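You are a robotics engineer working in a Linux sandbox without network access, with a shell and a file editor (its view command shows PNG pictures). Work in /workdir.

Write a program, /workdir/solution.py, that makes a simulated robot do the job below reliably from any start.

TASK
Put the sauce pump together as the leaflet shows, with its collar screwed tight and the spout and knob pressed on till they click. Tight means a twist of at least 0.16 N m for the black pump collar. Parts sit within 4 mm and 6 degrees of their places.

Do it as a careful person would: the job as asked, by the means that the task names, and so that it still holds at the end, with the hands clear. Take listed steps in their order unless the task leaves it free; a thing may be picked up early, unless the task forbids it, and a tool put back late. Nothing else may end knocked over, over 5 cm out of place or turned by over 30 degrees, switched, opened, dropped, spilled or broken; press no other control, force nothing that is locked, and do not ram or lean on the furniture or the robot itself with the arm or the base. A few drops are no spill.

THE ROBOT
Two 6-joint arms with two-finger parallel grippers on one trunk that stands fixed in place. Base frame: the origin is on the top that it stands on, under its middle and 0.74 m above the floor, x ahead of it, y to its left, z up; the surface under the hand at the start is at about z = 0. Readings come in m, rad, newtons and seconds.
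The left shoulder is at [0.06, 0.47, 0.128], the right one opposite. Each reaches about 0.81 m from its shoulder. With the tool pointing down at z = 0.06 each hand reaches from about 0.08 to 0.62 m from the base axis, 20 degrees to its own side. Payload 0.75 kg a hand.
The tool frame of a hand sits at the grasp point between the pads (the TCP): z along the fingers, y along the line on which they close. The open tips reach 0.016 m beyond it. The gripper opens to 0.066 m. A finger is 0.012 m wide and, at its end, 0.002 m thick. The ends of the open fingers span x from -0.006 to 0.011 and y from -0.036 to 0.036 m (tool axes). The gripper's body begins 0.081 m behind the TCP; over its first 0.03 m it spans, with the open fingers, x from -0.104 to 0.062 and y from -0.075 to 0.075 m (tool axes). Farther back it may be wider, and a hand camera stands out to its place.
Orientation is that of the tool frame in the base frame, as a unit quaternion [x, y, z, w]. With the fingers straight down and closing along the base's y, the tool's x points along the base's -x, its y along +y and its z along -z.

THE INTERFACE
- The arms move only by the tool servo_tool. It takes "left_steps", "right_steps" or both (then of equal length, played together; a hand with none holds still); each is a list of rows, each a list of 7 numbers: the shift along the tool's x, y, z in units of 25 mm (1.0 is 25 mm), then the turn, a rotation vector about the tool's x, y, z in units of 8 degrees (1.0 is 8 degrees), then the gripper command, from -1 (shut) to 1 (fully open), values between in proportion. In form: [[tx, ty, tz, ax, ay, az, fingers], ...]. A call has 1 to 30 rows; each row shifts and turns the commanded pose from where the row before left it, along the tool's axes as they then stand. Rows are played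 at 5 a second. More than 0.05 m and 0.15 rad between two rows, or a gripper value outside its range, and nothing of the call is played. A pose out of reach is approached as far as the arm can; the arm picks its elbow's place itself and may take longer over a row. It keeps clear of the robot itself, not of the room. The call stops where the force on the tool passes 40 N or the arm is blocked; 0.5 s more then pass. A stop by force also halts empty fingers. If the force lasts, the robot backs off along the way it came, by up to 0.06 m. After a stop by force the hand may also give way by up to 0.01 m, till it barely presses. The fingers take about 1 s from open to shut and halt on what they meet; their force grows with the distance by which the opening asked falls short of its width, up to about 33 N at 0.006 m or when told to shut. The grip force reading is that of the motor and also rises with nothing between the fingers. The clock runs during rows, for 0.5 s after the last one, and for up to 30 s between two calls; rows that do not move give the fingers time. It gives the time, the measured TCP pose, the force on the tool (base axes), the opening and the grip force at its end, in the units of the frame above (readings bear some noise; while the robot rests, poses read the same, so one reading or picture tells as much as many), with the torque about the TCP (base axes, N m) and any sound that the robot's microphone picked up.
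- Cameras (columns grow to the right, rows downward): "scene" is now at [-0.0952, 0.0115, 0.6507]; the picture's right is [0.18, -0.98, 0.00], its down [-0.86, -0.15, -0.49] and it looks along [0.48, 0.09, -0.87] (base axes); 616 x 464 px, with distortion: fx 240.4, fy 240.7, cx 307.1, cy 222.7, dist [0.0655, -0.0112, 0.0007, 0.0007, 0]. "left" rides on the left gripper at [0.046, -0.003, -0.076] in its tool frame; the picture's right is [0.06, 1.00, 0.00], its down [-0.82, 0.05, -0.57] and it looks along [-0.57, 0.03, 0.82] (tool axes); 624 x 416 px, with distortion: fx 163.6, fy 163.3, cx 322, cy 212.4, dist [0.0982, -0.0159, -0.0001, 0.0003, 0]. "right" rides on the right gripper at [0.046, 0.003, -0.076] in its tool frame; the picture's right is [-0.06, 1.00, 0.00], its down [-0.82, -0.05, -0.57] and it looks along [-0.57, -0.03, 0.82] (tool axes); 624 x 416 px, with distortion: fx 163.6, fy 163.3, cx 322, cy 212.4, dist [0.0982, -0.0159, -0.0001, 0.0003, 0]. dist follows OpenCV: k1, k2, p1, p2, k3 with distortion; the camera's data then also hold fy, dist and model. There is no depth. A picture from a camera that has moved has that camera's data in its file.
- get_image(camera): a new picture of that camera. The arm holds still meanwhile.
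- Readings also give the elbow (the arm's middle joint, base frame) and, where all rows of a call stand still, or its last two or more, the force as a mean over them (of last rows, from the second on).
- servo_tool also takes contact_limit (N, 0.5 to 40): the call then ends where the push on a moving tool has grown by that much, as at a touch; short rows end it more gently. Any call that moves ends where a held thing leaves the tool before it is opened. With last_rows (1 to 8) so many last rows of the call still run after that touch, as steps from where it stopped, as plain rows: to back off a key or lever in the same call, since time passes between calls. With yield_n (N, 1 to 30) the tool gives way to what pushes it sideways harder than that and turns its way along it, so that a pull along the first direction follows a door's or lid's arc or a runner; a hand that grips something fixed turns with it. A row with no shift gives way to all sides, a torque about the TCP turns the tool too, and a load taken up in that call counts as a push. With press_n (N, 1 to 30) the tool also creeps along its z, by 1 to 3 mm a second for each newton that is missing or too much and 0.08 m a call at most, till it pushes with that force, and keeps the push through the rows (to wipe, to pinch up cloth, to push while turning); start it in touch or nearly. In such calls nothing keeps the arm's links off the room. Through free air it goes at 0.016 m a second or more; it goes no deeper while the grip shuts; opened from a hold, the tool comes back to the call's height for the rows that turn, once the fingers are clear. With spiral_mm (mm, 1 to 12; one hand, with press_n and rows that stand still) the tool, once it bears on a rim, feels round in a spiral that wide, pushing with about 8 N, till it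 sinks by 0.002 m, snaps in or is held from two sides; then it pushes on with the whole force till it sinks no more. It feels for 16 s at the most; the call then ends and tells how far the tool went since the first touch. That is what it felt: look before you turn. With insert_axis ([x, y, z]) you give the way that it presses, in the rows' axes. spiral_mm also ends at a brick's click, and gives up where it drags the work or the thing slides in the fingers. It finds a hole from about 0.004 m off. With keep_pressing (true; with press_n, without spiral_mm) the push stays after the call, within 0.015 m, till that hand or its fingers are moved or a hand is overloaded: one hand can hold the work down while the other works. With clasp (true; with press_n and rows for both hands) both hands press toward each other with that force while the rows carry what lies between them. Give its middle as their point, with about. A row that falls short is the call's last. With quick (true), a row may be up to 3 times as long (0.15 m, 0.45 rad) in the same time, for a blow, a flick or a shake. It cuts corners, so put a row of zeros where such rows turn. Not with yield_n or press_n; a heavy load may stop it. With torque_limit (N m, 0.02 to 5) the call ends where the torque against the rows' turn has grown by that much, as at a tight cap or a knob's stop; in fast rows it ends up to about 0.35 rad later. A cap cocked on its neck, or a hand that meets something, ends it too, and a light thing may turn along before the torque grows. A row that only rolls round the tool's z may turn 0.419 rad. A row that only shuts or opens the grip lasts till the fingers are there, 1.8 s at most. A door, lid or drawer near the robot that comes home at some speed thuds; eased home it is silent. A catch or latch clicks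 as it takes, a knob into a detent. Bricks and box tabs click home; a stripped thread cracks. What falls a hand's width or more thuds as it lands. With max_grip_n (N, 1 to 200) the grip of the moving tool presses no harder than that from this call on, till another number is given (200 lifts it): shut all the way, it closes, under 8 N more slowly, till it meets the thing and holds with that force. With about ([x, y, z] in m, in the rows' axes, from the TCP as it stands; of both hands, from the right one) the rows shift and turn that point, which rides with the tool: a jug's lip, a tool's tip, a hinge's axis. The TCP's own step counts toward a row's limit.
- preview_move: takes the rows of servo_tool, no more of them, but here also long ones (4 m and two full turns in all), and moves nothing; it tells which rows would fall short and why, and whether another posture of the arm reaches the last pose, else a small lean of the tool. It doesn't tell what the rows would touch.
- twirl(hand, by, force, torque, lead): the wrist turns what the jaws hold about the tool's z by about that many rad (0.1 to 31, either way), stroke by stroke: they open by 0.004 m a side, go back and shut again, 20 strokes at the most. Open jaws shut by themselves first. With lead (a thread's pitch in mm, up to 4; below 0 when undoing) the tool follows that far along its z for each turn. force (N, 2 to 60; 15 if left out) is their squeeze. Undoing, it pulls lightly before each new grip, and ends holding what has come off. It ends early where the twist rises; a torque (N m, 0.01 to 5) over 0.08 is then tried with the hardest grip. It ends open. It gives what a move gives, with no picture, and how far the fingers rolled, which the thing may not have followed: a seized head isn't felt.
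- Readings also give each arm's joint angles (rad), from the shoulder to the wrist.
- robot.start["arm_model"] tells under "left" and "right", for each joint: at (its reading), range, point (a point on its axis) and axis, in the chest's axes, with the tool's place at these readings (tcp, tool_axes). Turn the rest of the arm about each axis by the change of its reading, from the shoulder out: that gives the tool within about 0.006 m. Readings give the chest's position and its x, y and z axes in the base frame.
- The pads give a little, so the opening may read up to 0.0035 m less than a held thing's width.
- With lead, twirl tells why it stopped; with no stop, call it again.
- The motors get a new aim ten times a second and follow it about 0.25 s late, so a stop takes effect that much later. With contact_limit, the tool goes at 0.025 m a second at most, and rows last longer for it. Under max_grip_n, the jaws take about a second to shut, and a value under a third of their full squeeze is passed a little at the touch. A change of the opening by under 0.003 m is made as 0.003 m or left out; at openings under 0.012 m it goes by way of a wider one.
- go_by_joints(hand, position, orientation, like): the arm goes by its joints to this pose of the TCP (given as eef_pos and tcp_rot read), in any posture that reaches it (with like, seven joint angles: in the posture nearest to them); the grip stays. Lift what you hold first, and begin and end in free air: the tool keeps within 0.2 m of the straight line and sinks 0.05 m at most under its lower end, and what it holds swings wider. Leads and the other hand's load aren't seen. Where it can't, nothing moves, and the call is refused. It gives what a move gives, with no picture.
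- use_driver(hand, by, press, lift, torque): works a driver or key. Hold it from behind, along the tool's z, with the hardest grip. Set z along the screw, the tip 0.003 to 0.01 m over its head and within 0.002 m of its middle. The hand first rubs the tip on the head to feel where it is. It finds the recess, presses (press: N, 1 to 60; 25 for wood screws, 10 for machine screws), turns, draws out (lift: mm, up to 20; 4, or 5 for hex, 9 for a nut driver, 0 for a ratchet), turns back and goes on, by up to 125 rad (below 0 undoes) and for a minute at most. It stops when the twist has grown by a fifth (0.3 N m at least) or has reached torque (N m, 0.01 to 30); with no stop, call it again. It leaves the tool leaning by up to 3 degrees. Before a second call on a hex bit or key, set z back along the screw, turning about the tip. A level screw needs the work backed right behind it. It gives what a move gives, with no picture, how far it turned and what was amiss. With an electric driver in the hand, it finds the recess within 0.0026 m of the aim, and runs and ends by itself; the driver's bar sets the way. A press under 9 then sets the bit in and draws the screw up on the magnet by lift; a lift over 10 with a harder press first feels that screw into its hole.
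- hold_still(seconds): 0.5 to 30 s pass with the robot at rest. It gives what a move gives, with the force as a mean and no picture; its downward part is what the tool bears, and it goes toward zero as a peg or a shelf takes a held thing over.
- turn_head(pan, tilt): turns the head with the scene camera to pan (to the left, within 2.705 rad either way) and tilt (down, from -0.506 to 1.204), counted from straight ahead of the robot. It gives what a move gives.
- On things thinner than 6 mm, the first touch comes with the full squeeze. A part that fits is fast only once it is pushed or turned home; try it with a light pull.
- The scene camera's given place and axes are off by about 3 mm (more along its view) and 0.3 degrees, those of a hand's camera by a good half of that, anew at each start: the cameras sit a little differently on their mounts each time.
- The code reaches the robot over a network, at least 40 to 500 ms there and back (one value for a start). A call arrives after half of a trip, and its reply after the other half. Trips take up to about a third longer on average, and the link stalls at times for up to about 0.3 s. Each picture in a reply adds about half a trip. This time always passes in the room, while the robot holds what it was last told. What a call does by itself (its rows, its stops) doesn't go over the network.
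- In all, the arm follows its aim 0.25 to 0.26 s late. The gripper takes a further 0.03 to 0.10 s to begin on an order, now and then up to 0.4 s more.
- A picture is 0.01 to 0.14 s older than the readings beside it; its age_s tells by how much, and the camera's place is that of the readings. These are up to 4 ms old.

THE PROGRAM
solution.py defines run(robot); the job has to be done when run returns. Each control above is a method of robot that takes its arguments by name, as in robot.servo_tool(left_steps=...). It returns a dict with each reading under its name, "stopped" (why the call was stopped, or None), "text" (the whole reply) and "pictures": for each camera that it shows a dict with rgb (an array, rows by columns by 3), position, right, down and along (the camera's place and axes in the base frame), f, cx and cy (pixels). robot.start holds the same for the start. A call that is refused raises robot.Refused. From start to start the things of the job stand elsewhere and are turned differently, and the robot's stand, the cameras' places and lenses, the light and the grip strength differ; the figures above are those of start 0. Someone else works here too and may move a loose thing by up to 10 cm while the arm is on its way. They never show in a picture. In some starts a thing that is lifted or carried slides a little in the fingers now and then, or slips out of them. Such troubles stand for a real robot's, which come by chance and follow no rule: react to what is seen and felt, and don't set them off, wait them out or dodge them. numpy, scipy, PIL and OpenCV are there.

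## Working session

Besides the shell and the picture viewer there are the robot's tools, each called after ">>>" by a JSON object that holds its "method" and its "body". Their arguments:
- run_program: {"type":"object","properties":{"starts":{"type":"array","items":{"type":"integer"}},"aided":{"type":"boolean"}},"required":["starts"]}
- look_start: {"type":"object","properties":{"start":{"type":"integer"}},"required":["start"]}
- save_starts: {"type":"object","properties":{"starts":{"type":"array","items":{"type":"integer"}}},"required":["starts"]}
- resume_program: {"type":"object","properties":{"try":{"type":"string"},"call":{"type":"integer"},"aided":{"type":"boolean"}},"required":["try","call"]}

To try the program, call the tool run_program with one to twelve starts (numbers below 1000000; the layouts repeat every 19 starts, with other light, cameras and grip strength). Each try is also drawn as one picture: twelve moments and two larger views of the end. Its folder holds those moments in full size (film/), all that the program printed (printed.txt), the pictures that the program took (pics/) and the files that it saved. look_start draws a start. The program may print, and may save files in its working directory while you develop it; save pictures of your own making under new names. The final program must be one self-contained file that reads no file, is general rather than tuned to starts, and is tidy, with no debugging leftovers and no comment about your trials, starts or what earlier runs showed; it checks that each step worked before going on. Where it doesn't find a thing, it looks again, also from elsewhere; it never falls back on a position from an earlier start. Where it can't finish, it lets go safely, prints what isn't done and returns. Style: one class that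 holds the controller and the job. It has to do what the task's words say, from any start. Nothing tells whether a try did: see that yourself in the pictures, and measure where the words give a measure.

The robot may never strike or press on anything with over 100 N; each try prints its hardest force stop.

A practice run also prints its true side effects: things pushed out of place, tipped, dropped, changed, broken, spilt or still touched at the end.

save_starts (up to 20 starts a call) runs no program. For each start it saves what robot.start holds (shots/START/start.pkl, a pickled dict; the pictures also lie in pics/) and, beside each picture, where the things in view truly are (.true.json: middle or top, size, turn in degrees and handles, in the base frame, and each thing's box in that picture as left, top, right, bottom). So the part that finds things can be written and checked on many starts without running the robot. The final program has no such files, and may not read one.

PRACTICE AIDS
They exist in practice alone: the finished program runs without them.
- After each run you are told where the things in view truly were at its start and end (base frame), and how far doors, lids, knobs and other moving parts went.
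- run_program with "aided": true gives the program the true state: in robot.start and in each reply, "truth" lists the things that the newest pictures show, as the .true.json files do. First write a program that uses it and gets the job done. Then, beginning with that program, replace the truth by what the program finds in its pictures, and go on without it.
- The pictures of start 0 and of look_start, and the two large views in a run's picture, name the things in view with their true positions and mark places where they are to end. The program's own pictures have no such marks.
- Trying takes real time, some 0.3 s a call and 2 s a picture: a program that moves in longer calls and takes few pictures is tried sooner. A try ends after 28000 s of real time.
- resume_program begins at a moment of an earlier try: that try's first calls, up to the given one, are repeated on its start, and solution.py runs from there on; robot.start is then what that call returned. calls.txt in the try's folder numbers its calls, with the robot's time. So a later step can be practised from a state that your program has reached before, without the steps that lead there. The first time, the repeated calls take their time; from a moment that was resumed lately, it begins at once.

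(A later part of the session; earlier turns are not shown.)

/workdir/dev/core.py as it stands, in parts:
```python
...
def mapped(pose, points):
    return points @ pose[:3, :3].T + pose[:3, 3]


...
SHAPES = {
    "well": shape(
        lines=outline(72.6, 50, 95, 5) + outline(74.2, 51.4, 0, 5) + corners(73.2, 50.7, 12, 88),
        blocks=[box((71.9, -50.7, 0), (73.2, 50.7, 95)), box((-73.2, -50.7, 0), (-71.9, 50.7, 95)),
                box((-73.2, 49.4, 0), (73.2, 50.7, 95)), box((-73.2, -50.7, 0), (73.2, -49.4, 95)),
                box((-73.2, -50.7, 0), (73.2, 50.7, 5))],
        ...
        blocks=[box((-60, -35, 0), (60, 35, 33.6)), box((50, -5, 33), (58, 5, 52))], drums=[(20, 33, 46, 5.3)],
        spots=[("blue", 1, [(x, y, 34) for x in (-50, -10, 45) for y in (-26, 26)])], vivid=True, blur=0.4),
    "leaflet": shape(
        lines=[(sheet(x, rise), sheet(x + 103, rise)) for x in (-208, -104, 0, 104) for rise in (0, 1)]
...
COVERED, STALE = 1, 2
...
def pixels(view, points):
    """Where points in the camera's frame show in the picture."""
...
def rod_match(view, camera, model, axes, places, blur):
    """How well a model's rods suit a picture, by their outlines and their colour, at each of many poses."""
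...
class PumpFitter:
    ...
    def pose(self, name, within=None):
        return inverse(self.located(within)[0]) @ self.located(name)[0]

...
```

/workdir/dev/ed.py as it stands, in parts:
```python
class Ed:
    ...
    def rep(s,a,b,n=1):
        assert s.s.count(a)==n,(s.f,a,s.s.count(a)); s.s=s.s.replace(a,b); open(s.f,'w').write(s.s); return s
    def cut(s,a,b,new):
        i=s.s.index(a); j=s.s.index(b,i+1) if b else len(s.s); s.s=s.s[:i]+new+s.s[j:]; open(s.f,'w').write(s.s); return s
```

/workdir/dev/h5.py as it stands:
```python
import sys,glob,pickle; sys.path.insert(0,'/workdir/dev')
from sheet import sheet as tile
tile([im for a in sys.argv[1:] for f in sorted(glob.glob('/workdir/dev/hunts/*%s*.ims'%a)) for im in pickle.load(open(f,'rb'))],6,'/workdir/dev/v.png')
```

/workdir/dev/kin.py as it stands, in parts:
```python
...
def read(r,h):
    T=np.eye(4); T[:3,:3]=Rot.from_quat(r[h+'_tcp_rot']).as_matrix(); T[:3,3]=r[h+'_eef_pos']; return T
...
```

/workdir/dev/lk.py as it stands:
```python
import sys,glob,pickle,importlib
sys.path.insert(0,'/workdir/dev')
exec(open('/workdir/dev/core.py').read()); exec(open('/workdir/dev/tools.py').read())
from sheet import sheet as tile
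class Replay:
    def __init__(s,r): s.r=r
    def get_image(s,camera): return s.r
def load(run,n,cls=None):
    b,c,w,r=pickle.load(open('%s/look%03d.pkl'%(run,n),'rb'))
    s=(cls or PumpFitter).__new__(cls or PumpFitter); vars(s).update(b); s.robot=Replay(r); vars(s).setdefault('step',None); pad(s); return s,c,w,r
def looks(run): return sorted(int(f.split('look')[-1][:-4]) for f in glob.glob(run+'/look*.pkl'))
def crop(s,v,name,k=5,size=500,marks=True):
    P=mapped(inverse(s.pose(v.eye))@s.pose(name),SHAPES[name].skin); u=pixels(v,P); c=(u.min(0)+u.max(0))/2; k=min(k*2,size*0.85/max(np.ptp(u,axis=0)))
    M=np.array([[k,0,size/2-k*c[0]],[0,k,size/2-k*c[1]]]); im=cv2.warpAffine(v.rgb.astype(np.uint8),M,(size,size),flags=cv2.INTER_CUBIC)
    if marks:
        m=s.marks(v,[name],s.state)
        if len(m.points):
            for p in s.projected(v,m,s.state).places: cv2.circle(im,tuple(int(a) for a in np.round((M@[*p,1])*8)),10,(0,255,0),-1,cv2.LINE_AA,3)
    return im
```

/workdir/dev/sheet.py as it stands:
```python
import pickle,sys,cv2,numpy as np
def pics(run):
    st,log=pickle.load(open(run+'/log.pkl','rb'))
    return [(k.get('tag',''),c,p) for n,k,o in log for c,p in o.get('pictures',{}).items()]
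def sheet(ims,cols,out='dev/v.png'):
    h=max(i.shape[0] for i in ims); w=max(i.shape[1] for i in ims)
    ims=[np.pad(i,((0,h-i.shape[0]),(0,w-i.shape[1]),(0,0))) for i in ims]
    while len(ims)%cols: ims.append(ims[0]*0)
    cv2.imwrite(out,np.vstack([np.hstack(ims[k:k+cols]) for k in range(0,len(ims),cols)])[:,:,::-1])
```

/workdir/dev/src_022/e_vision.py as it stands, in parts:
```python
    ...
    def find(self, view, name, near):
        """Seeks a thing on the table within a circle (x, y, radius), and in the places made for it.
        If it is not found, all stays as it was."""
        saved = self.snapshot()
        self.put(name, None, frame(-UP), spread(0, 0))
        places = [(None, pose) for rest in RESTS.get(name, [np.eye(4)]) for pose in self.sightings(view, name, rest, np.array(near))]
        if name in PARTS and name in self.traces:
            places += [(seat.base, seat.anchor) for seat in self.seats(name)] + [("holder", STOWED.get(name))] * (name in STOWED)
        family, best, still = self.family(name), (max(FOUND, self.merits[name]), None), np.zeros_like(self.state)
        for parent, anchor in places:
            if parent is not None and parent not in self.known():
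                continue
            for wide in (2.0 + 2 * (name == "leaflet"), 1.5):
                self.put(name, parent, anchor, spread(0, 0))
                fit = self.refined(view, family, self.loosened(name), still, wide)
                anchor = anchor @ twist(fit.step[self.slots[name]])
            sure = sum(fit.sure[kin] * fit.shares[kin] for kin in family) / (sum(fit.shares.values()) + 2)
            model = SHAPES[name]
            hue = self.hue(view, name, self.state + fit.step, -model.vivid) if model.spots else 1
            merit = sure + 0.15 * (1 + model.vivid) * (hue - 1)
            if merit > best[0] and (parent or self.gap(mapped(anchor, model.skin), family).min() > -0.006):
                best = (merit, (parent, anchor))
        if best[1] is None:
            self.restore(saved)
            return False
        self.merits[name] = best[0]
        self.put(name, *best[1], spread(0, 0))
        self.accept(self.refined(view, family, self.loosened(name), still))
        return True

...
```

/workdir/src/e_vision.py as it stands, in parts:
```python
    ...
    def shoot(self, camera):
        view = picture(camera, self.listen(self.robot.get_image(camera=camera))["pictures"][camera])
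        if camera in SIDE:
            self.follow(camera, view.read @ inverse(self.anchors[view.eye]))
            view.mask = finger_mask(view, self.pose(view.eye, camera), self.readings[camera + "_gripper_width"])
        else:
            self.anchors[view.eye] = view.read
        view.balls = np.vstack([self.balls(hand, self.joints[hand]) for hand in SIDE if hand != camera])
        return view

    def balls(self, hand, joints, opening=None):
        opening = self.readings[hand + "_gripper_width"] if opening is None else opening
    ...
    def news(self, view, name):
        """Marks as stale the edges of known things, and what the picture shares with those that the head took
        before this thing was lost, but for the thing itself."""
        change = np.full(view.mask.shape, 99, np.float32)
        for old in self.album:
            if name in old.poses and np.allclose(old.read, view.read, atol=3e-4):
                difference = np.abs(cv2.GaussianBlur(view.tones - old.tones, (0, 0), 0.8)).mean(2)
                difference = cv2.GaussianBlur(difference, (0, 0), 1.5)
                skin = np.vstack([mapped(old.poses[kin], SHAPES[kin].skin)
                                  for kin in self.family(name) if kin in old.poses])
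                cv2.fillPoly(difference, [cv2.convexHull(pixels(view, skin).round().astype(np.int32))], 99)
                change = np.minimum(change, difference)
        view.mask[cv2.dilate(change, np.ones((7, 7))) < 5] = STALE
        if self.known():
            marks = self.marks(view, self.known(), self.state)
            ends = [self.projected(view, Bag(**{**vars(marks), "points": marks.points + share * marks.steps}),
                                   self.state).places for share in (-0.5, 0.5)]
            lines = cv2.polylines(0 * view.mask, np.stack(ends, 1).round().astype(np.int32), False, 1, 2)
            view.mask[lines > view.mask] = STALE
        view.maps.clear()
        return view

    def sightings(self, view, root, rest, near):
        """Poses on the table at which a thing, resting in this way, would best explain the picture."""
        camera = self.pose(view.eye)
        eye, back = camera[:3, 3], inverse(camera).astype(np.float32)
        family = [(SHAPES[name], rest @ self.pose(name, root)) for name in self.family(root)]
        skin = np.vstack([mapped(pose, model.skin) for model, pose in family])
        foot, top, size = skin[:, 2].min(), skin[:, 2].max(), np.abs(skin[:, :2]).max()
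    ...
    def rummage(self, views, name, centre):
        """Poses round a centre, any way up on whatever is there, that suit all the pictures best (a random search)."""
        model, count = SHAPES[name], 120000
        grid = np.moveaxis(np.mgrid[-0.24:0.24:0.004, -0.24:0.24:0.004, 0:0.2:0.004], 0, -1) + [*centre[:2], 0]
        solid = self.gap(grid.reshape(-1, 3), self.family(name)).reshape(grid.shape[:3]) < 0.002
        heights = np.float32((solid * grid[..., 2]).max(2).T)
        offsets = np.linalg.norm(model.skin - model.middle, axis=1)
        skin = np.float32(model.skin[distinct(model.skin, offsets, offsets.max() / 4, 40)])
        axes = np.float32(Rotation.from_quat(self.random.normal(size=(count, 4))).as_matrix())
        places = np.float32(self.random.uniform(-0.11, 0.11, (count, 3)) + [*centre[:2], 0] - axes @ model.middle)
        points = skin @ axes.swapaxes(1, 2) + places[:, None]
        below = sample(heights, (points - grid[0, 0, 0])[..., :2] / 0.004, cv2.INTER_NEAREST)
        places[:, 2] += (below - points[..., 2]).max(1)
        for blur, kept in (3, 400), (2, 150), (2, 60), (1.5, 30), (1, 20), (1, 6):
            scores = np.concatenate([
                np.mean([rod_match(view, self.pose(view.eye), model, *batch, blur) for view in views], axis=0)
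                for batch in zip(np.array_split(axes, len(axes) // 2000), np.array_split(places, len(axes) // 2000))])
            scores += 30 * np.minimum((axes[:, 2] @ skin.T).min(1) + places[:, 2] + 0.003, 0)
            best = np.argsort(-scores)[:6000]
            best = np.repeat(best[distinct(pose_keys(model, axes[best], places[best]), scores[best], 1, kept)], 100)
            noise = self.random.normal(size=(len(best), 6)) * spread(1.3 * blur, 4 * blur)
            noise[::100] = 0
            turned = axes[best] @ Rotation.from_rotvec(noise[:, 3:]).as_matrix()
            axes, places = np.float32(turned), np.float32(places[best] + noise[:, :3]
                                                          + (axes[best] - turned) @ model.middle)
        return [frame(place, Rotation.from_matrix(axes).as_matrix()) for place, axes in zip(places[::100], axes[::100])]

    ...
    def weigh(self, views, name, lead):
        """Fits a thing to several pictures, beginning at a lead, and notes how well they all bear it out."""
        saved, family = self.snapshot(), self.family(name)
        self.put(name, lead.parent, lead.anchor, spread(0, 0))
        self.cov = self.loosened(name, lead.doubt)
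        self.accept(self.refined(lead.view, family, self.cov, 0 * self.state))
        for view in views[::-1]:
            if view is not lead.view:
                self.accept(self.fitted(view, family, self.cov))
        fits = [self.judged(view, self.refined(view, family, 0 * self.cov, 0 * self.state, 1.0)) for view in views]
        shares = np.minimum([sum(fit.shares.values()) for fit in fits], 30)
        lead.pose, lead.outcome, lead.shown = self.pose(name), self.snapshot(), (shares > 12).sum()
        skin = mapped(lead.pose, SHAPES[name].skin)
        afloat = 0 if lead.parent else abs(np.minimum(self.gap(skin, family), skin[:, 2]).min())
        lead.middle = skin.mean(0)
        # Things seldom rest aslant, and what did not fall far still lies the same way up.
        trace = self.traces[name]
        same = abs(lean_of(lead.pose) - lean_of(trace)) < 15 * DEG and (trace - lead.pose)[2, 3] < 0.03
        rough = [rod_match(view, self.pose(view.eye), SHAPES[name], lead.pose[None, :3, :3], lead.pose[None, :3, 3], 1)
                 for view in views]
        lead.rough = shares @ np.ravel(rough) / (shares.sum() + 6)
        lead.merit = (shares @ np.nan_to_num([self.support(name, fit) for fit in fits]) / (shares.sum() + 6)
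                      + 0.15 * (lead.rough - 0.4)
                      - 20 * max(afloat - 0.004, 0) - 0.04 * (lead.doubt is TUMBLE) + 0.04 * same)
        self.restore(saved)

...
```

```bash
sleep 578; cat /workdir/dev/h4_new.out | cut -c1-150
```

```text
body_023_start1_121          t 92 z 17 3/4 GOOD *0.81 r0.52/3(4mm 93) *0.61 r0.38/3(7mm 95) 0.58 r0.35/3(14mm 96) 88s
body_023_start2_116          t 92 z 17 3/4 GOOD *0.77 r0.43/3(4mm 92) *0.69 r0.23/3(8mm 92) *0.68 r0.31/3(4mm 93) 93s
body_023_start3_123          t 83 z 24 3/4 GOOD *0.85 r0.61/3(4mm 83) *0.75 r0.45/3(9mm 91) 0.74 r0.57/3(13mm 92) 83s
body_024_start10_111         t 92 z 17 3/4 GOOD *0.82 r0.43/3(1mm 92) *0.70 r0.28/3(6mm 92) *0.70 r0.33/3(8mm 91) 84s
body_024_start13_129         t 92 z 17 3/4 GOOD *0.86 r0.70/3(2mm 90) *0.80 r0.75/3(2mm 99) *0.74 r0.49/3(10mm 93) 68s
body_024_start5_121          t  9 z 65 3/4 GOOD *0.79 r0.50/3(5mm 8) *0.71 r0.45/3(9mm 12) 0.63 r0.22/3(12mm 1) 76s
body_031_start65_40          t 44 z116 3/3 GOOD *0.65 r0.43/3(1mm 45) 0.60 r0.39/3(72mm 106) 0.54 r0.21/3(63mm 3) 69s
body_033_start11_47          t  0 z 57 3/3 GOOD *0.85 r0.67/3(3mm 1) *0.74 r0.53/3(6mm 2) 0.59 r0.62/3(14mm 1) 90s
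body_033_start4_39           t 92 z 17 3/3 GOOD *0.86 r0.65/3(4mm 91) *0.68 r0.31/3(5mm 89) 0.64 r0.15/3(17mm 85) 91s
body_034_start9_54           t 96 z 62 6/6 GOOD *0.73 r0.57/6(11mm 104) 0.73 r0.49/6(13mm 93) 0.72 r0.53/6(19mm 95) 173s
body_037_start1_38           t  0 z 57 3/3 GOOD *0.86 r0.51/3(3mm 1) *0.72 r0.40/3(4mm 5) *0.67 r0.31/3(9mm 1) 86s
body_037_start3_38           t  0 z 57 3/3 GOOD *0.89 r0.57/3(4mm 0) *0.72 r0.35/3(4mm 2) 0.58 r0.16/3(53mm 3) 80s
collar_023_start1_121        t  0 z 10 3/4 GOOD *0.86 r0.72/3(2mm 1) 0.74 r0.73/3(1mm 177) 0.69 r0.59/1(293mm 86) 62s
collar_023_start3_123        t  0 z 10 3/4 GOOD *0.88 r0.78/3(3mm 0) 0.77 r0.75/3(3mm 20) 0.75 r0.72/3(4mm 169) 77s
collar_024_start10_111       t  0 z 10 4/4 GOOD *0.74 r0.56/4(2mm 1) 0.69 r0.11/3(192mm 7) 0.65 r0.23/3(193mm 175) 98s
collar_024_start13_129       t  0 z 10 4/4 GOOD *0.86 r0.69/4(2mm 1) *0.82 r0.66/4(3mm 11) 0.81 r0.68/4(2mm 174) 105s
collar_024_start5_121        t180 z 10 4/4 GOOD *0.88 r0.97/4(2mm 179) 0.85 r0.89/4(2mm 1) 0.69 r0.41/4(7mm 80) 101s
collar_026_start1_235        t 90 z 21 6/6 GOOD *0.85 r0.67/6(3mm 89) *0.83 r0.63/6(3mm 91) 0.66 r0.51/6(4mm 103) 217s
collar_033_start4_341        t180 z 10 3/3 GOOD *0.92 r0.95/3(3mm 179) 0.88 r0.88/3(3mm 12) 0.87 r0.87/3(3mm 1) 82s
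collar_034_start6_213        t180 z 10 3/6 GOOD *0.91 r0.87/3(4mm 179) 0.86 r0.80/3(4mm 2) 0.81 r0.81/3(3mm 161) 69s
collar_037_start4_184        t  0 z 10 3/3 GOOD *0.86 r0.74/3(2mm 1) 0.76 r0.68/3(5mm 176) 0.73 r0.67/3(6mm 30) 80s
knob_023_start1_121          t 59 z 16 3/4 GOOD *0.83 r0.64/3(2mm 58) 0.67 r0.65/3(7mm 19) 0.66 r0.48/3(2mm 85) 65s
knob_023_start2_116          t  0 z 14 3/4 GOOD *0.81 r0.86/3(2mm 3) 0.76 r0.88/3(5mm 40) 0.74 r0.89/3(1mm 22) 61s
knob_023_start3_123          t 61 z 16 4/4 GOOD *0.60 r0.39/3(3mm 62) 0.57 r0.33/3(2mm 49) 0.56 r0.22/3(5mm 100) 94s
knob_024_start13_129         t 98 z 20 3/4 GOOD *0.85 r0.60/3(2mm 97) 0.74 r0.40/3(6mm 56) 0.73 r0.44/3(2mm 47) 67s
knob_024_start5_121          t 59 z 16 3/4 GOOD *0.82 r0.65/3(3mm 58) 0.66 r0.58/3(8mm 4) 0.66 r0.60/3(6mm 23) 66s
knob_026_start1_591          t 98 z 20 3/3 GOOD *0.84 r0.66/3(4mm 98) 0.75 r0.50/3(11mm 61) *0.74 r0.66/3(2mm 110) 73s
knob_031_start73_388         t  0 z 14 3/3 GOOD *0.93 r0.81/3(1mm 2) 0.88 r0.81/3(2mm 14) 0.83 r0.77/3(2mm 15) 71s
knob_032_start79_436         t  0 z 14 4/4 GOOD *0.96 r0.86/4(2mm 1) 0.90 r0.83/4(1mm 15) 0.89 r0.83/4(2mm 14) 109s
knob_032_start80_405         t  0 z 14 3/3 GOOD *0.94 r0.90/3(5mm 5) 0.85 r0.89/3(4mm 18) 0.84 r0.85/3(3mm 20) 71s
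knob_034_start6_504          t  0 z 14 3/4 GOOD *0.82 r0.86/3(4mm 1) 0.74 r0.78/3(11mm 54) 0.73 r0.84/3(8mm 36) 74s
knob_037_start5_505          t180 z 14 3/3 GOOD *0.89 r0.83/3(2mm 179) 0.86 r0.78/3(6mm 2) 0.81 r0.85/3(3mm 163) 78s
lid_023_start1_121           t  0 z 12 4/4 GOOD *0.81 r0.64/4(2mm 3) 0.78 r0.55/4(1mm 178) 0.69 r0.52/4(3mm 171) 109s
lid_023_start2_116           t  0 z 12 3/4 bad  0.74 r0.43/3(4mm 178) *0.69 r0.56/3(6mm 5) *0.62 r0.50/3(10mm 12) 72s
lid_023_start3_123           t  0 z 12 3/4 GOOD *0.78 r0.68/3(3mm 2) 0.73 r0.50/3(4mm 172) 0.59 r0.49/3(58mm 5) 67s
lid_024_start10_111          t  0 z 12 4/4 bad  0.81 r0.56/4(1mm 172) 0.79 r0.51/4(0mm 170) *0.78 r0.67/4(2mm 0) 103s
lid_024_start13_129          t 15 z 30 3/4 GOOD *0.85 r0.75/3(3mm 15) 0.61 r0.48/3(18mm 4) 0.51 r0.43/3(59mm 13) 60s
lid_024_start5_121           t  0 z 12 4/4 bad  0.79 r0.57/4(4mm 174) *0.75 r0.69/4(4mm 0) *0.68 r0.59/4(9mm 4) 95s
lid_028_start2_221           t 15 z124 3/3 bad  0.48 r0.12/3(131mm 123) 0.47 r0.26/2(103mm 45) 0.46 r0.11/3(130mm 122) 55s
lid_031_start74_85           t  0 z 12 3/3 GOOD *0.77 r0.61/3(4mm 0) 0.68 r0.53/3(4mm 176) 0.19 r-0.01/2(304mm 1) 69s
lid_032_start79_100          t  0 z 12 3/3 bad  0.80 r0.60/3(4mm 179) *0.77 r0.74/3(3mm 0) 0.49 r0.26/2(269mm 50) 80s
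lid_033_start6_96            t 18 z 26 3/3 bad  0.73 r0.50/3(8mm 159) *0.71 r0.62/3(4mm 17) 0.58 r0.48/3(7mm 5) 73s
lid_034_start12_95           t  0 z 12 6/6 GOOD *0.82 r0.67/6(9mm 2) 0.78 r0.50/6(6mm 176) *0.64 r0.46/6(9mm 7) 223s
lid_037_start2_101           t  0 z 12 3/3 bad  0.74 r0.50/3(4mm 175) *0.71 r0.62/3(1mm 1) 0.44 r0.60/3(15mm 9) 78s
plunger_023_start1_121       t 88 z 11 4/4 GOOD *0.68 r0.65/4(2mm 85) 0.62 r0.24/2(574mm 87) 0.61 r0.20/2(507mm 88) 60s
plunger_023_start2_116       t 88 z 11 4/4 GOOD *0.79 r0.68/3(2mm 88) *0.73 r0.45/4(7mm 91) 0.72 r0.62/3(455mm 92) 64s
plunger_023_start3_123       t 86 z 14 4/4 GOOD *0.78 r0.67/3(4mm 86) *0.70 r0.54/4(9mm 93) 0.67 r0.22/4(14mm 90) 70s
plunger_024_start10_111      t 88 z 11 4/4 GOOD *0.84 r0.71/4(0mm 88) *0.81 r0.51/4(5mm 93) 0.74 r0.67/4(16mm 91) 68s
plunger_024_start13_129      t 88 z 11 3/4 GOOD *0.80 r0.69/3(2mm 89) 0.72 r0.40/3(57mm 90) 0.70 r0.61/3(18mm 88) 43s
plunger_024_start5_121       t  0 z 72 4/4 GOOD *0.75 r0.53/3(2mm 0) 0.66 r0.46/2(297mm 4) 0.60 r0.07/4(84mm 91) 62s
plunger_026_start1_138       t  0 z 72 3/3 GOOD *0.77 r0.65/3(2mm 0) *0.55 r0.37/3(4mm 12) 0.55 r0.39/3(2mm 14) 57s
plunger_026_start2_149       t 88 z 11 3/3 GOOD *0.77 r0.57/3(3mm 89) *0.71 r0.36/3(9mm 90) 0.68 r0.64/3(19mm 95) 58s
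plunger_032_start75_135      t  0 z 78 3/3 GOOD *0.69 r0.36/3(5mm 3) 0.63 r0.18/3(12mm 6) 0.54 r0.35/3(17mm 0) 41s
plunger_034_start12_172      t  0 z 72 3/3 GOOD *0.80 r0.45/3(5mm 0) 0.70 r0.23/3(8mm 178) 0.43 r0.09/3(23mm 58) 54s
plunger_034_start6_136       t  0 z 72 3/3 GOOD *0.77 r0.53/3(3mm 0) 0.65 r0.30/3(6mm 178) 0.60 r-0.01/3(65mm 90) 51s
plunger_037_start1_165       t 88 z 11 3/3 GOOD *0.79 r0.65/3(3mm 87) *0.74 r0.56/3(8mm 88) 0.70 r0.63/3(17mm 86) 51s
plunger_037_start2_176       t111 z 30 6/6 GOOD *0.62 r0.39/6(5mm 111) 0.60 r0.30/6(10mm 70) 0.56 r0.29/6(20mm 106) 103s
plunger_037_start2_202       t111 z 30 3/3 GOOD *0.62 r0.51/3(4mm 110) 0.54 r0.42/3(22mm 107) 0.41 r0.11/2(175mm 88) 39s
plunger_037_start5_151       t 88 z 11 4/5 GOOD *0.88 r0.87/4(2mm 89) *0.81 r0.62/4(5mm 91) 0.69 r0.76/4(15mm 86) 79s
plunger_037_start6_143       t 88 z 11 6/6 bad  0.63 r0.08/2(51mm 91) 0.49 r0.12/3(57mm 90) 0.47 r0.48/5(212mm 88) 112s
plunger_037_start7_166       t 88 z 11 3/3 GOOD *0.80 r0.73/3(3mm 90) 0.74 r0.69/3(6mm 100) *0.68 r0.56/3(10mm 91) 50s
spout_023_start1_121         t 90 z  7 3/4 GOOD *0.82 r0.77/3(2mm 89) 0.75 r0.70/3(2mm 109) 0.74 r1.06/1(719mm 21) 71s
spout_023_start2_116         t 90 z  7 3/4 GOOD *0.84 r0.75/3(2mm 90) 0.78 r0.58/3(13mm 177) *0.77 r0.80/3(5mm 100) 70s
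spout_023_start3_123         t 93 z  8 3/4 GOOD *0.74 r0.72/3(3mm 92) 0.68 r0.76/3(7mm 121) *0.66 r0.69/3(7mm 84) 77s
spout_024_start10_111        t 89 z 23 4/4 GOOD *0.87 r0.89/4(2mm 87) *0.82 r0.63/4(8mm 88) 0.77 r0.61/4(66mm 177) 100s
spout_024_start13_129        t 90 z  7 4/4 bad  0.83 r1.34/1(427mm 42) 0.79 r0.79/1(430mm 6) 0.78 r1.16/1(428mm 58) 64s
spout_024_start5_121         t 90 z  7 3/4 GOOD *0.86 r0.86/3(2mm 89) 0.72 r0.79/3(3mm 103) 0.68 r0.55/1(345mm 88) 69s
spout_026_start1_442         t177 z 13 4/4 GOOD *0.75 r0.53/4(6mm 176) *0.74 r0.64/4(4mm 173) 0.66 r0.40/4(11mm 10) 107s
spout_033_start4_573         t  0 z129 3/3 GOOD *0.62 r0.58/3(2mm 4) *0.54 r0.51/3(5mm 11) 0.43 r-0.05/3(122mm 177) 70s
```

```bash
cd /workdir; sleep 200; tail -n +70 dev/h4_new.out | cut -c1-150; pkill -f h4.py; python3 dev/h5.py lid_028 body_034_start9 plunger_037_start6 spout_033 plunger_032
```

```text
spout_034_start12_460        t 90 z  7 4/4 GOOD *0.78 r0.52/3(7mm 87) 0.71 r0.43/3(7mm 112) 0.66 r0.23/3(23mm 172) 96s
spout_037_start17_363        t 54 z 38 3/3 GOOD *0.63 r0.60/3(5mm 50) *0.63 r0.55/3(6mm 52) 0.60 r0.55/3(6mm 70) 69s
spout_037_start17_386        t 50 z 37 3/4 GOOD *0.68 r0.72/3(5mm 51) *0.61 r0.67/2(5mm 43) *0.60 r0.44/3(8mm 54) 82s
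spout_037_start1_442         t 90 z  7 3/3 GOOD *0.84 r0.74/3(4mm 93) 0.74 r0.68/3(4mm 54) 0.72 r0.70/3(3mm 111) 79s
spout_037_start1_499         t 90 z  7 3/3 GOOD *0.86 r0.84/3(3mm 90) 0.77 r0.81/3(3mm 77) 0.71 r0.42/3(5mm 3) 64s
spout_037_start2_482         t 90 z  7 3/3 GOOD *0.87 r0.86/3(4mm 88) *0.77 r0.87/3(7mm 96) 0.70 r0.39/3(11mm 178) 59s
spout_037_start3_379         t 90 z 41 6/6 GOOD *0.59 r0.48/5(4mm 100) 0.55 r0.46/5(8mm 104) *0.55 r0.52/5(4mm 87) 123s
spout_037_start3_408         t 90 z 41 3/6 bad  0.72 r0.75/3(2mm 104) 0.54 r-0.19/3(28mm 7) 0.46 r-0.07/3(60mm 3) 56s
spout_037_start3_435         t 90 z 41 4/4 GOOD *0.68 r0.69/4(1mm 93) 0.49 r-0.21/4(29mm 9) 0.49 r-0.01/4(61mm 5) 85s
spout_037_start4_407         t 90 z  7 3/3 GOOD *0.84 r0.94/3(5mm 90) 0.78 r0.89/3(5mm 105) *0.73 r0.85/3(8mm 94) 80s
spout_037_start5_439         t  1 z 15 3/3 GOOD *0.82 r0.61/3(3mm 2) 0.75 r0.56/3(2mm 175) 0.70 r0.52/3(6mm 174) 81s
spout_037_start7_455         t125 z 27 6/6 GOOD *0.56 r0.43/5(10mm 119) *0.55 r0.43/5(4mm 127) 0.54 r0.42/5(7mm 112) 143s

real	55m52.380s
user	104m29.476s
sys	2m53.327s
```

View /workdir/dev/v.png

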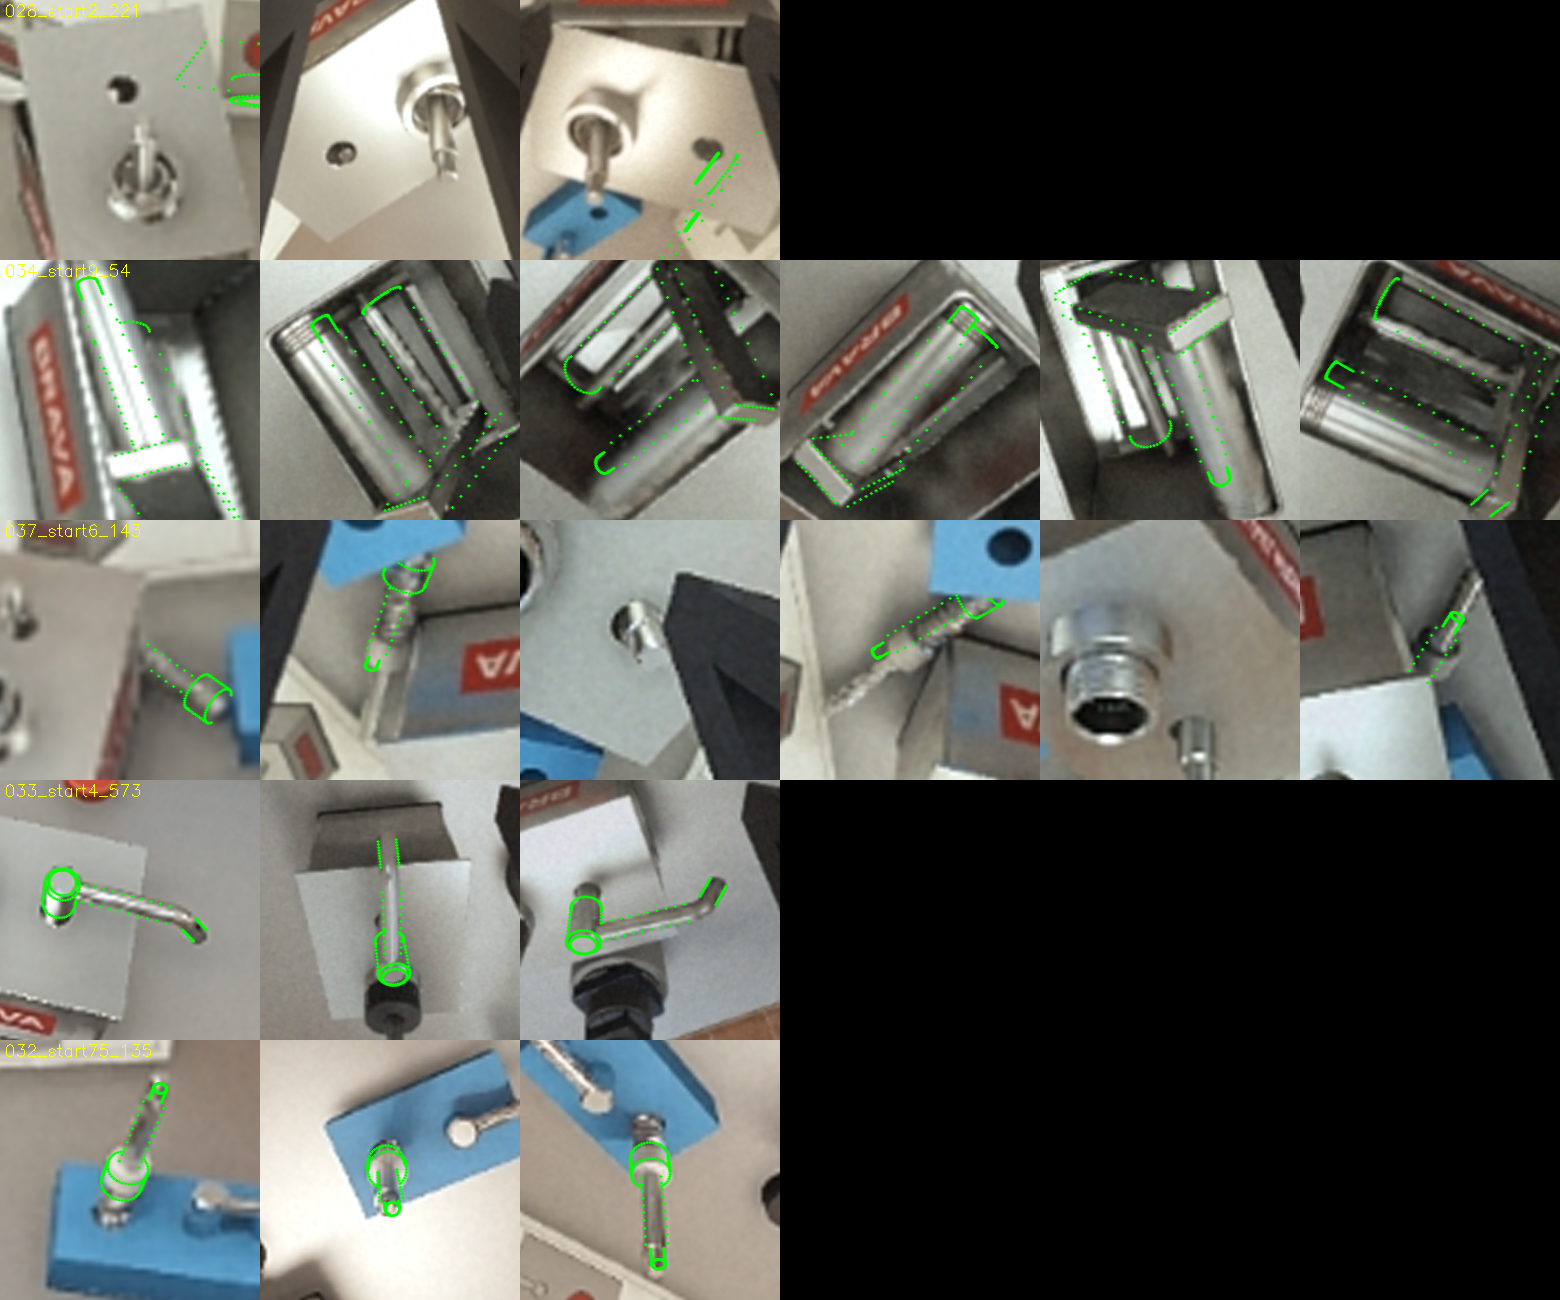

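```bash
cd /workdir; python3 - <<'EOF'
exec(open('dev/ed.py').read())
e=Ed('src/e_vision.py')
e.rep('''        """Marks as stale the edges of known things, and what the picture shares with those that the head took
        before this thing was lost, but for the thing itself."""
''','''        """Marks as stale what the picture shares with those that the head took before this thing was lost,
        but for the thing itself. In a copy (its rest), the edges of known things are stale too."""
''')
e.cut("        if self.known():\n            marks = self.marks(view, self.known()","        return view\n\n    def sightings",'''        view.maps.clear()
        lines = np.zeros_like(view.mask)
        for known in self.known():
            marks = self.marks(view, [known], self.state)
            ends = [pixels(view, mapped(self.pose(known, view.eye), marks.points + share * marks.steps))
                    for share in (-0.5, 0.5)]
            cv2.polylines(lines, np.stack(ends, 1).round().astype(np.int32), False, STALE, 2)
        view.rest = Bag(**{**vars(view), "mask": np.where(view.mask, view.mask, lines), "maps": {}})
''')
e.rep("np.mean([rod_match(view, self.pose(view.eye), model, *batch, blur) for view in views], axis=0)","np.mean([rod_match(view.rest, self.pose(view.eye), model, *batch, blur) for view in views], axis=0)")
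e.rep('''        rough = [rod_match(view, self.pose(view.eye), SHAPES[name], lead.pose[None, :3, :3], lead.pose[None, :3, 3], 1)
                 for view in views]
''','''        rough = [rod_match(view.rest, self.pose(view.eye), SHAPES[name], lead.pose[None, :3, :3],
                           lead.pose[None, :3, 3], 1) for view in views]
''')
e.rep('''        axes = np.float32(Rotation.from_quat(self.random.normal(size=(count, 4))).as_matrix())
        places = np.float32(self.random.uniform(-0.11, 0.11, (count, 3)) + [*centre[:2], 0] - axes @ model.middle)
''','''        axes = np.float32(Rotation.from_quat(self.random.normal(size=(120000, 4))).as_matrix())
        axes = axes[np.arccos(axes[:, 2, 2].clip(-1, 1)) < max(map(lean_of, model.rests)) + 1]
        places = np.float32(self.random.uniform(-0.11, 0.11, (len(axes), 3)) + [*centre[:2], 0] - axes @ model.middle)
''').rep("model, count = SHAPES[name], 120000","model = SHAPES[name]")
Ed('src/b_shapes.py').rep('''for x in (-50, -10, 45) for y in (-26, 26)])], vivid=True, blur=0.4),''','''for x in (-50, -10, 45) for y in (-26, 26)])],
        vivid=True, fill="blue", blur=0.4),''')
EOF
cat src/*.py > dev/core.py; (time python3 dev/h4.py lid_ spout_03 plunger_03 body_031 body_034 knob_023_start3 collar_024_start10) > dev/h4_new2.out 2>&1 &
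sleep 570
```

```text
(no output)
```

```bash
cd /workdir; for r in 17 3 7 2; do echo == $r; awk '/SPOILT (spout|plunger)/{p=1} p' runs/037_start$r/log.txt | grep -E "= hunt|  pick |squeeze|!! fit|= fit|>>|look (left|right).*(spout|plunger)\(|in hand|deliver" | sed -E 's/ (well|holder|leaflet|body|lid|collar|knob):[0-9.-]+//g' | cut -c1-150 | awk '{k=$3$4$5$6$7$8$9} k!=l{print} {l=k}' | head -42; done
```

```text
== 17
367   738    pick spout {cost=4.127 hand=right grasp=h-180 t15 x24 z22.4}
369   773      look right spout:0.60 | err spout(23.6 -45.8 -26.5 104.0 -51.2)
371   776      look right spout:0.62 | err spout(23.5 -45.7 -26.6 103.9 -50.8)
374   780      look right spout:0.62 | err spout(20.7 -59.1 -26.1 100.9 -47.6)
376   782      look right spout:0.51 | err spout(15.8 -62.4 -24.8 100.1 -46.6)
378   784      look right spout:0.47 | err spout(15.9 -62.3 -24.8 100.1 -46.6)
379   787     squeeze right 0 -> 0.0 23.4
379   787   !! fit Trouble('the fingers missed the spout')
381   791     squeeze right 0.021 -> 21.1 0.1
393   872   !! fit Trouble('neither hand can take the spout to its place')
== 3
389   871    pick spout {cost=0.0461 hand=right grasp=h165 t15 x0 z15.0}
391   890      look right plunger:0.72 spout:0.59 | err spout(17.6 -18.7 1.2 46.3 -79.2) holder(0.1 0.7 0.0 0.3 0.0)
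393   894      look right plunger:0.71 spout:0.52 | err spout(17.8 -17.4 -0.3 46.3 -80.0) holder(0.1 0.7 0.0 0.3 0.0)
396   898      look right plunger:0.76 spout:0.57 | err spout(19.0 -17.0 -0.6 45.3 -81.3) holder(1.1 -0.3 0.0 0.3 0.0)
398   901      look right plunger:0.79 spout:0.66 | err spout(6.2 -17.4 -11.5 29.9 -74.2) holder(1.1 -0.3 0.0 0.3 0.0)
400   905      look right spout:0.62 | err spout(5.1 -18.4 -11.0 29.9 -73.3) holder(1.1 0.3 0.0 -0.2 0.0)
401   913     squeeze right 0 -> 24.8 33.1
401   913   !! fit Trouble('the fingers missed the spout')
403   917     squeeze right 0.0455 -> 44.3 0.0
420  1038    pick spout {cost=2.551 hand=right grasp=h180 t7 x52 z22.4}
422  1071      look right plunger:0.71 spout:0.61 | err spout(-0.5 -20.6 -6.3 31.2 -86.0) holder(8.3 -3.3 0.0 -2.1 0.0)
424  1074      look right spout:0.56 | err spout(-0.5 -20.7 -6.5 31.3 -86.2) holder(8.4 -3.2 0.0 -2.1 0.0)
427  1078      look right spout:0.53 | err spout(-1.4 -20.6 -9.7 36.3 -111.5) holder(8.4 -3.2 0.0 -2.1 0.0)
428  1082     squeeze right 0 -> 0.0 26.0
428  1082   !! fit Trouble('the fingers missed the spout')
430  1086     squeeze right 0.021 -> 21.1 0.0
441  1174    pick spout {cost=11.34 hand=right grasp=h-162 t-3 x52 z22.4}
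443  1208      look right spout:0.77 | err spout(-0.7 -1.6 0.2 1.7 2.9)
445  1211      look right spout:0.74 | err spout(-0.6 -1.6 0.2 2.1 3.2)
448  1214      look right spout:0.69 | err spout(-1.6 -2.6 0.2 2.1 2.9)
450  1216      look right spout:0.78 | err spout(-0.5 -2.2 -0.1 3.5 3.0)
452  1218      look right spout:0.79 | err spout(0.5 -2.0 -0.3 4.0 2.9)
453  1226     squeeze right 0 -> 8.4 32.8
455  1228     look right spout:0.80 | err spout(1.3 -1.7 0.2 4.1 2.7)
455  1228        in hand spout grip pt [-1.7 -2.1 12.2] axis [-0.052 -0.999  0.004] world [290.7 -100.6 71.3 y-140 l92.7]
455  1228    deliver spout .
457  1235      look right plunger:0.79 spout:0.79 | err body(0.6 1.3 -0.8 1.4 0.3) spout(-0.3 0.0 2.1 -0.8 -2.1)
457  1235         in hand spout grip pt [-1.9 -2.  12.5] axis [-0.051 -0.999  0.001] world [293.8 25.4 143.5 y-84 l0.9]
458  1235         in hand spout grip pt [-1.5 -1.9 11.8] axis [-0.051 -0.999 -0.005] world [293.6 24.9 143.4 y-84 l0.9]
462  1242      look right plunger:0.78 spout:0.74 | err body(0.7 1.3 -0.8 1.4 0.3) spout(-0.2 0.3 1.5 -0.5 -2.7)
462  1242         in hand spout grip pt [-1.5 -1.8 11.9] axis [-0.049 -0.999 -0.004] world [292.5 26.8 131.4 y-84 l0.3]
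469  1252      look right plunger:0.75 spout:0.78 | err spout(0.6 2.0 1.7 -0.8 -0.1)
469  1252         in hand spout grip pt [-3.2 -2.6 14.1] axis [-0.03  -0.997  0.074] world [293.9 29.8 127.0 y-82 l4.9]
480  1285      look right plunger:0.67 spout:0.76 | err spout(0.6 1.8 1.7 -1.1 -0.6)
480  1285         in hand spout grip pt [-3.2 -2.9 14.1] axis [-0.035 -0.993  0.116] world [291.8 28.4 115.7 y-84 l2.4]
483  1290      look right plunger:0.74 spout:0.70 | err body(0.8 -0.0 -0.8 -0.3 0.4) spout(0.2 1.7 2.0 -0.3 -3.9)
483  1290         in hand spout grip pt [-3.3 -3.  14. ] axis [-0.038 -0.991  0.129] world [292.3 25.3 127.0 y-84 l1.1]
484  1295    !! deliver Trouble('the spout has slid in the fingers')
484  1295   !! fit Trouble('the spout has slid in the fingers')
485  1295    deliver spout .
488  1334      look right spout:0.77 | err spout(2.6 -0.2 0.1 2.8 5.1)
488  1334         in hand spout grip pt [-3.1 -3.  13.7] axis [-0.037 -0.991  0.132] world [243.6 -258.5 33.2 y-89 l89.1]
== 7
170   363    pick plunger {cost=3.182 hand=right grasp=h-90 t75 x0 z105.0}
172   392      look right plunger:0.73 | err plunger(1.1 1.1 -1.0 0.0 1.4)
174   394      look right plunger:0.72 | err plunger(1.2 1.1 -0.8 0.0 1.2)
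177   398      look right plunger:0.73 | err plunger(1.0 1.2 -0.2 0.0 1.5)
179   400      look right plunger:0.77 | err plunger(1.0 1.2 -0.1 0.0 1.5)
181   401      look right plunger:0.75 | err plunger(1.0 1.2 0.1 0.0 1.6)
182   404     squeeze right 0 -> 10.9 32.6
184   406     look right plunger:0.82 | err plunger(0.2 1.1 1.0 0.0 1.1)
184   406        in hand plunger grip pt [4.5 0.4 9.5] axis [-0.968  0.006 -0.249] world [377.7 -153.9 58.1 y-100 l90.1]
184   406    deliver plunger .
186   416      look right plunger:0.77 | err plunger(3.0 -2.3 1.2 0.0 -2.2)
186   416         in hand plunger grip pt [4.6 0.3 9.2] axis [-0.967  0.004 -0.257] world [238.5 -261.7 24.2 y-135 l0.8]
191   422      look right plunger:0.78 | err plunger(2.4 -1.4 0.9 0.0 -2.6)
191   422         in hand plunger grip pt [4.6 0.3 9.4] axis [-0.964  0.003 -0.264] world [238.2 -257.9 12.9 y-135 l0.4]
199   432      look right plunger:0.77 | err plunger(2.2 -1.5 1.2 0.0 -2.2)
199   432         in hand plunger grip pt [4.7 0.3 9.4] axis [-0.964  0.001 -0.266] world [238.5 -257.9 1.2 y-136 l0.8]
201   438      squeeze right 0.0319 -> 31.7 0.2
203   441     look right plunger:0.79 | err plunger(2.3 -1.3 0.5 0.0 1.0)
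203   441   = fit False 54.8s
204   441    pick plunger {cost=0.007741 hand=right grasp=h180 t23 x0 z122.0}
207   452      look right plunger:0.77 spout:0.71 | err plunger(1.3 -0.2 0.4 0.0 0.3)
209   455      look right plunger:0.78 spout:0.72 | err plunger(1.2 -0.1 0.5 0.0 0.4)
212   459      look right plunger:0.78 spout:0.69 | err plunger(1.2 -0.1 0.6 0.0 0.4)
213   463     squeeze right 0 -> 10.9 32.9
215   465     look right plunger:0.78 spout:0.73 | err plunger(0.9 -0.3 1.6 0.0 -0.2)
215   465        in hand plunger grip pt [2.1 0.  9.1] axis [-0.38  -0.004 -0.925] world [233.9 -255.7 45.6 y-135 l0.8]
215   465    deliver plunger .
217   471      look right plunger:0.81 | err body(0.1 0.8 -0.9 -0.4 1.0) plunger(1.9 0.3 0.1 0.0 0.3)
217   471         in hand plunger grip pt [2.1 0.  9.2] axis [-0.38  -0.004 -0.925] world [382.2 -82.9 146.1 y-135 l1.3]
222   477      look right plunger:0.81 | err body(0.0 0.8 -0.9 -0.3 1.0) plunger(1.9 0.4 0.3 0.0 0.7)
222   477         in hand plunger grip pt [2.1 0.  9.3] axis [-0.381 -0.004 -0.925] world [386.1 -83.4 135.3 y-135 l0.7]
254   519      look right plunger:0.80 | err plunger(7.1 7.3 -1.5 0.0 2.5)
254   519         in hand plunger grip pt [-0.2  0.5 15.5] axis [-0.324 -0.009 -0.946] world [395.3 -73.8 24.7 y-136 l3.5]
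257   523      look right plunger:0.74 | err body(1.0 0.8 -1.0 -0.1 -0.2) plunger(0.4 1.0 -2.0 0.0 2.7)
257   523         in hand plunger grip pt [ 0.5  0.4 15.9] axis [-0.371 -0.007 -0.929] world [380.8 -87.6 32.1 y-135 l3.7]
265   534      look right plunger:0.80 | err plunger(2.5 3.4 -2.1 0.0 -1.0)
265   534         in hand plunger grip pt [ 0.5  0.4 15.9] axis [-0.359 -0.005 -0.933] world [388.9 -81.5 23.9 y-135 l1.0]
267   539      squeeze right 0.0319 -> 31.7 0.0
269   542     look right plunger:0.78 | err plunger(0.6 -0.0 -1.0 0.0 -0.7)
269   542   = fit True 12.7s
270   542    pick collar {cost=0.02871 hand=right grasp=h90 t15 x0 z12.0}
278   557     squeeze right 0 -> 40.3 32.9
== 2
190   544    pick plunger {cost=5.212 hand=right grasp=h-60 t82 x0 z105.0}
192   573      look right plunger:0.48 | err plunger(-73.2 156.1 -17.7 0.0 -23.0)
194   576      look right plunger:0.45 | err plunger(-73.2 156.1 -17.7 0.0 -23.0)
197   580      look right plunger:0.42 | err plunger(-73.2 156.1 -17.7 0.0 -23.0)
198   580   !! fit Trouble('the plunger is not where it was expected')
206   621    pick plunger {cost=3.657 hand=right grasp=h-45 t75 x0 z88.0}
208   646      look right plunger:0.84 | err plunger(-0.7 -0.2 -0.9 0.0 -1.5)
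210   650      look right plunger:0.83 | err plunger(-0.7 -0.4 -1.0 0.0 -1.1)
213   654      look right plunger:0.82 | err plunger(-0.9 -0.4 -1.1 0.0 -0.8)
215   657      look right plunger:0.83 | err plunger(-1.0 -0.5 -1.0 0.0 -0.6)
216   661     squeeze right 0 -> 10.9 33.0
218   663     look right plunger:0.78 spout:0.82 | err plunger(0.7 -0.0 -0.4 0.0 0.0)
218   663        in hand plunger grip pt [0.3 0.3 9.1] axis [-0.973  0.008 -0.231] world [381.6 -185.9 99.4 y68 l111.0]
218   663    deliver plunger .
221   678      look right plunger:0.80 spout:0.84 | err plunger(-0.7 -0.9 0.7 0.0 -0.8)
221   678         in hand plunger grip pt [0.4 0.2 9. ] axis [-0.973  0.006 -0.229] world [241.0 -261.0 25.7 y-0 l0.2]
226   685      look right plunger:0.81 spout:0.84 | err plunger(-0.7 -0.8 -0.1 0.0 -0.8)
226   685         in hand plunger grip pt [0.4 0.2 8.9] axis [-0.974  0.005 -0.227] world [240.7 -260.0 10.9 y-0 l0.2]
234   696      look right plunger:0.80 spout:0.84 | err plunger(-0.8 -0.2 -0.1 0.0 0.6)
234   696         in hand plunger grip pt [0.4 0.2 8.9] axis [-0.975  0.006 -0.222] world [243.3 -260.6 -0.1 y0 l0.6]
236   702      squeeze right 0.0319 -> 31.9 0.1
238   705     look right plunger:0.84 spout:0.84 | err plunger(-3.2 2.4 0.7 0.0 0.9)
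238   705   = fit False 45.2s
239   705    pick plunger {cost=0.008366 hand=right grasp=h45 t23 x0 z122.0}
242   719      look right plunger:0.85 spout:0.84 | err plunger(-0.9 -0.0 0.6 0.0 0.3)
244   723      look right plunger:0.86 spout:0.78 | err plunger(-1.0 0.0 0.6 0.0 0.2)
247   727      look right plunger:0.86 spout:0.72 | err plunger(-1.0 0.1 0.6 0.0 0.2)
248   732     squeeze right 0 -> 10.9 32.7
250   734     look right plunger:0.86 spout:0.81 | err plunger(-1.1 -0.2 0.7 0.0 0.3)
250   734        in hand plunger grip pt [1.2 0.3 8.8] axis [-0.383  0.002 -0.924] world [242.0 -258.1 44.7 y0 l0.3]
250   734    deliver plunger .
252   741      look right plunger:0.81 | err body(-0.2 0.1 -0.4 -0.0 0.9) plunger(-0.0 -0.4 0.8 0.0 0.3)
252   741         in hand plunger grip pt [1.1 0.2 8.9] axis [-0.384  0.001 -0.923] world [332.2 7.7 144.8 y3 l0.3]
253   741         in hand plunger grip pt [1.2 0.2 8.9] axis [-0.384  0.002 -0.923] world [332.0 7.6 144.8 y3 l0.4]
257   749      look right plunger:0.82 | err body(-0.3 0.0 -0.4 -0.0 0.9) plunger(-0.3 -0.7 0.8 0.0 -0.2)
257   749         in hand plunger grip pt [1.2 0.3 8.8] axis [-0.384  0.002 -0.923] world [331.3 6.9 131.8 y3 l0.8]
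286   799      look right plunger:0.81 | err plunger(0.5 0.7 0.2 0.0 0.6)
286   799         in hand plunger grip pt [1.2 0.3 8.7] axis [-0.384  0.002 -0.923] world [333.2 9.8 26.3 y3 l1.6]
288   805      squeeze right 0.0319 -> 31.9 0.0
290   808     look right plunger:0.85 | err plunger(-0.3 0.3 -0.4 0.0 0.4)
290   808   = fit True 10.4s
291   808    pick collar {cost=0.03731 hand=right grasp=h75 t15 x0 z12.0}
```

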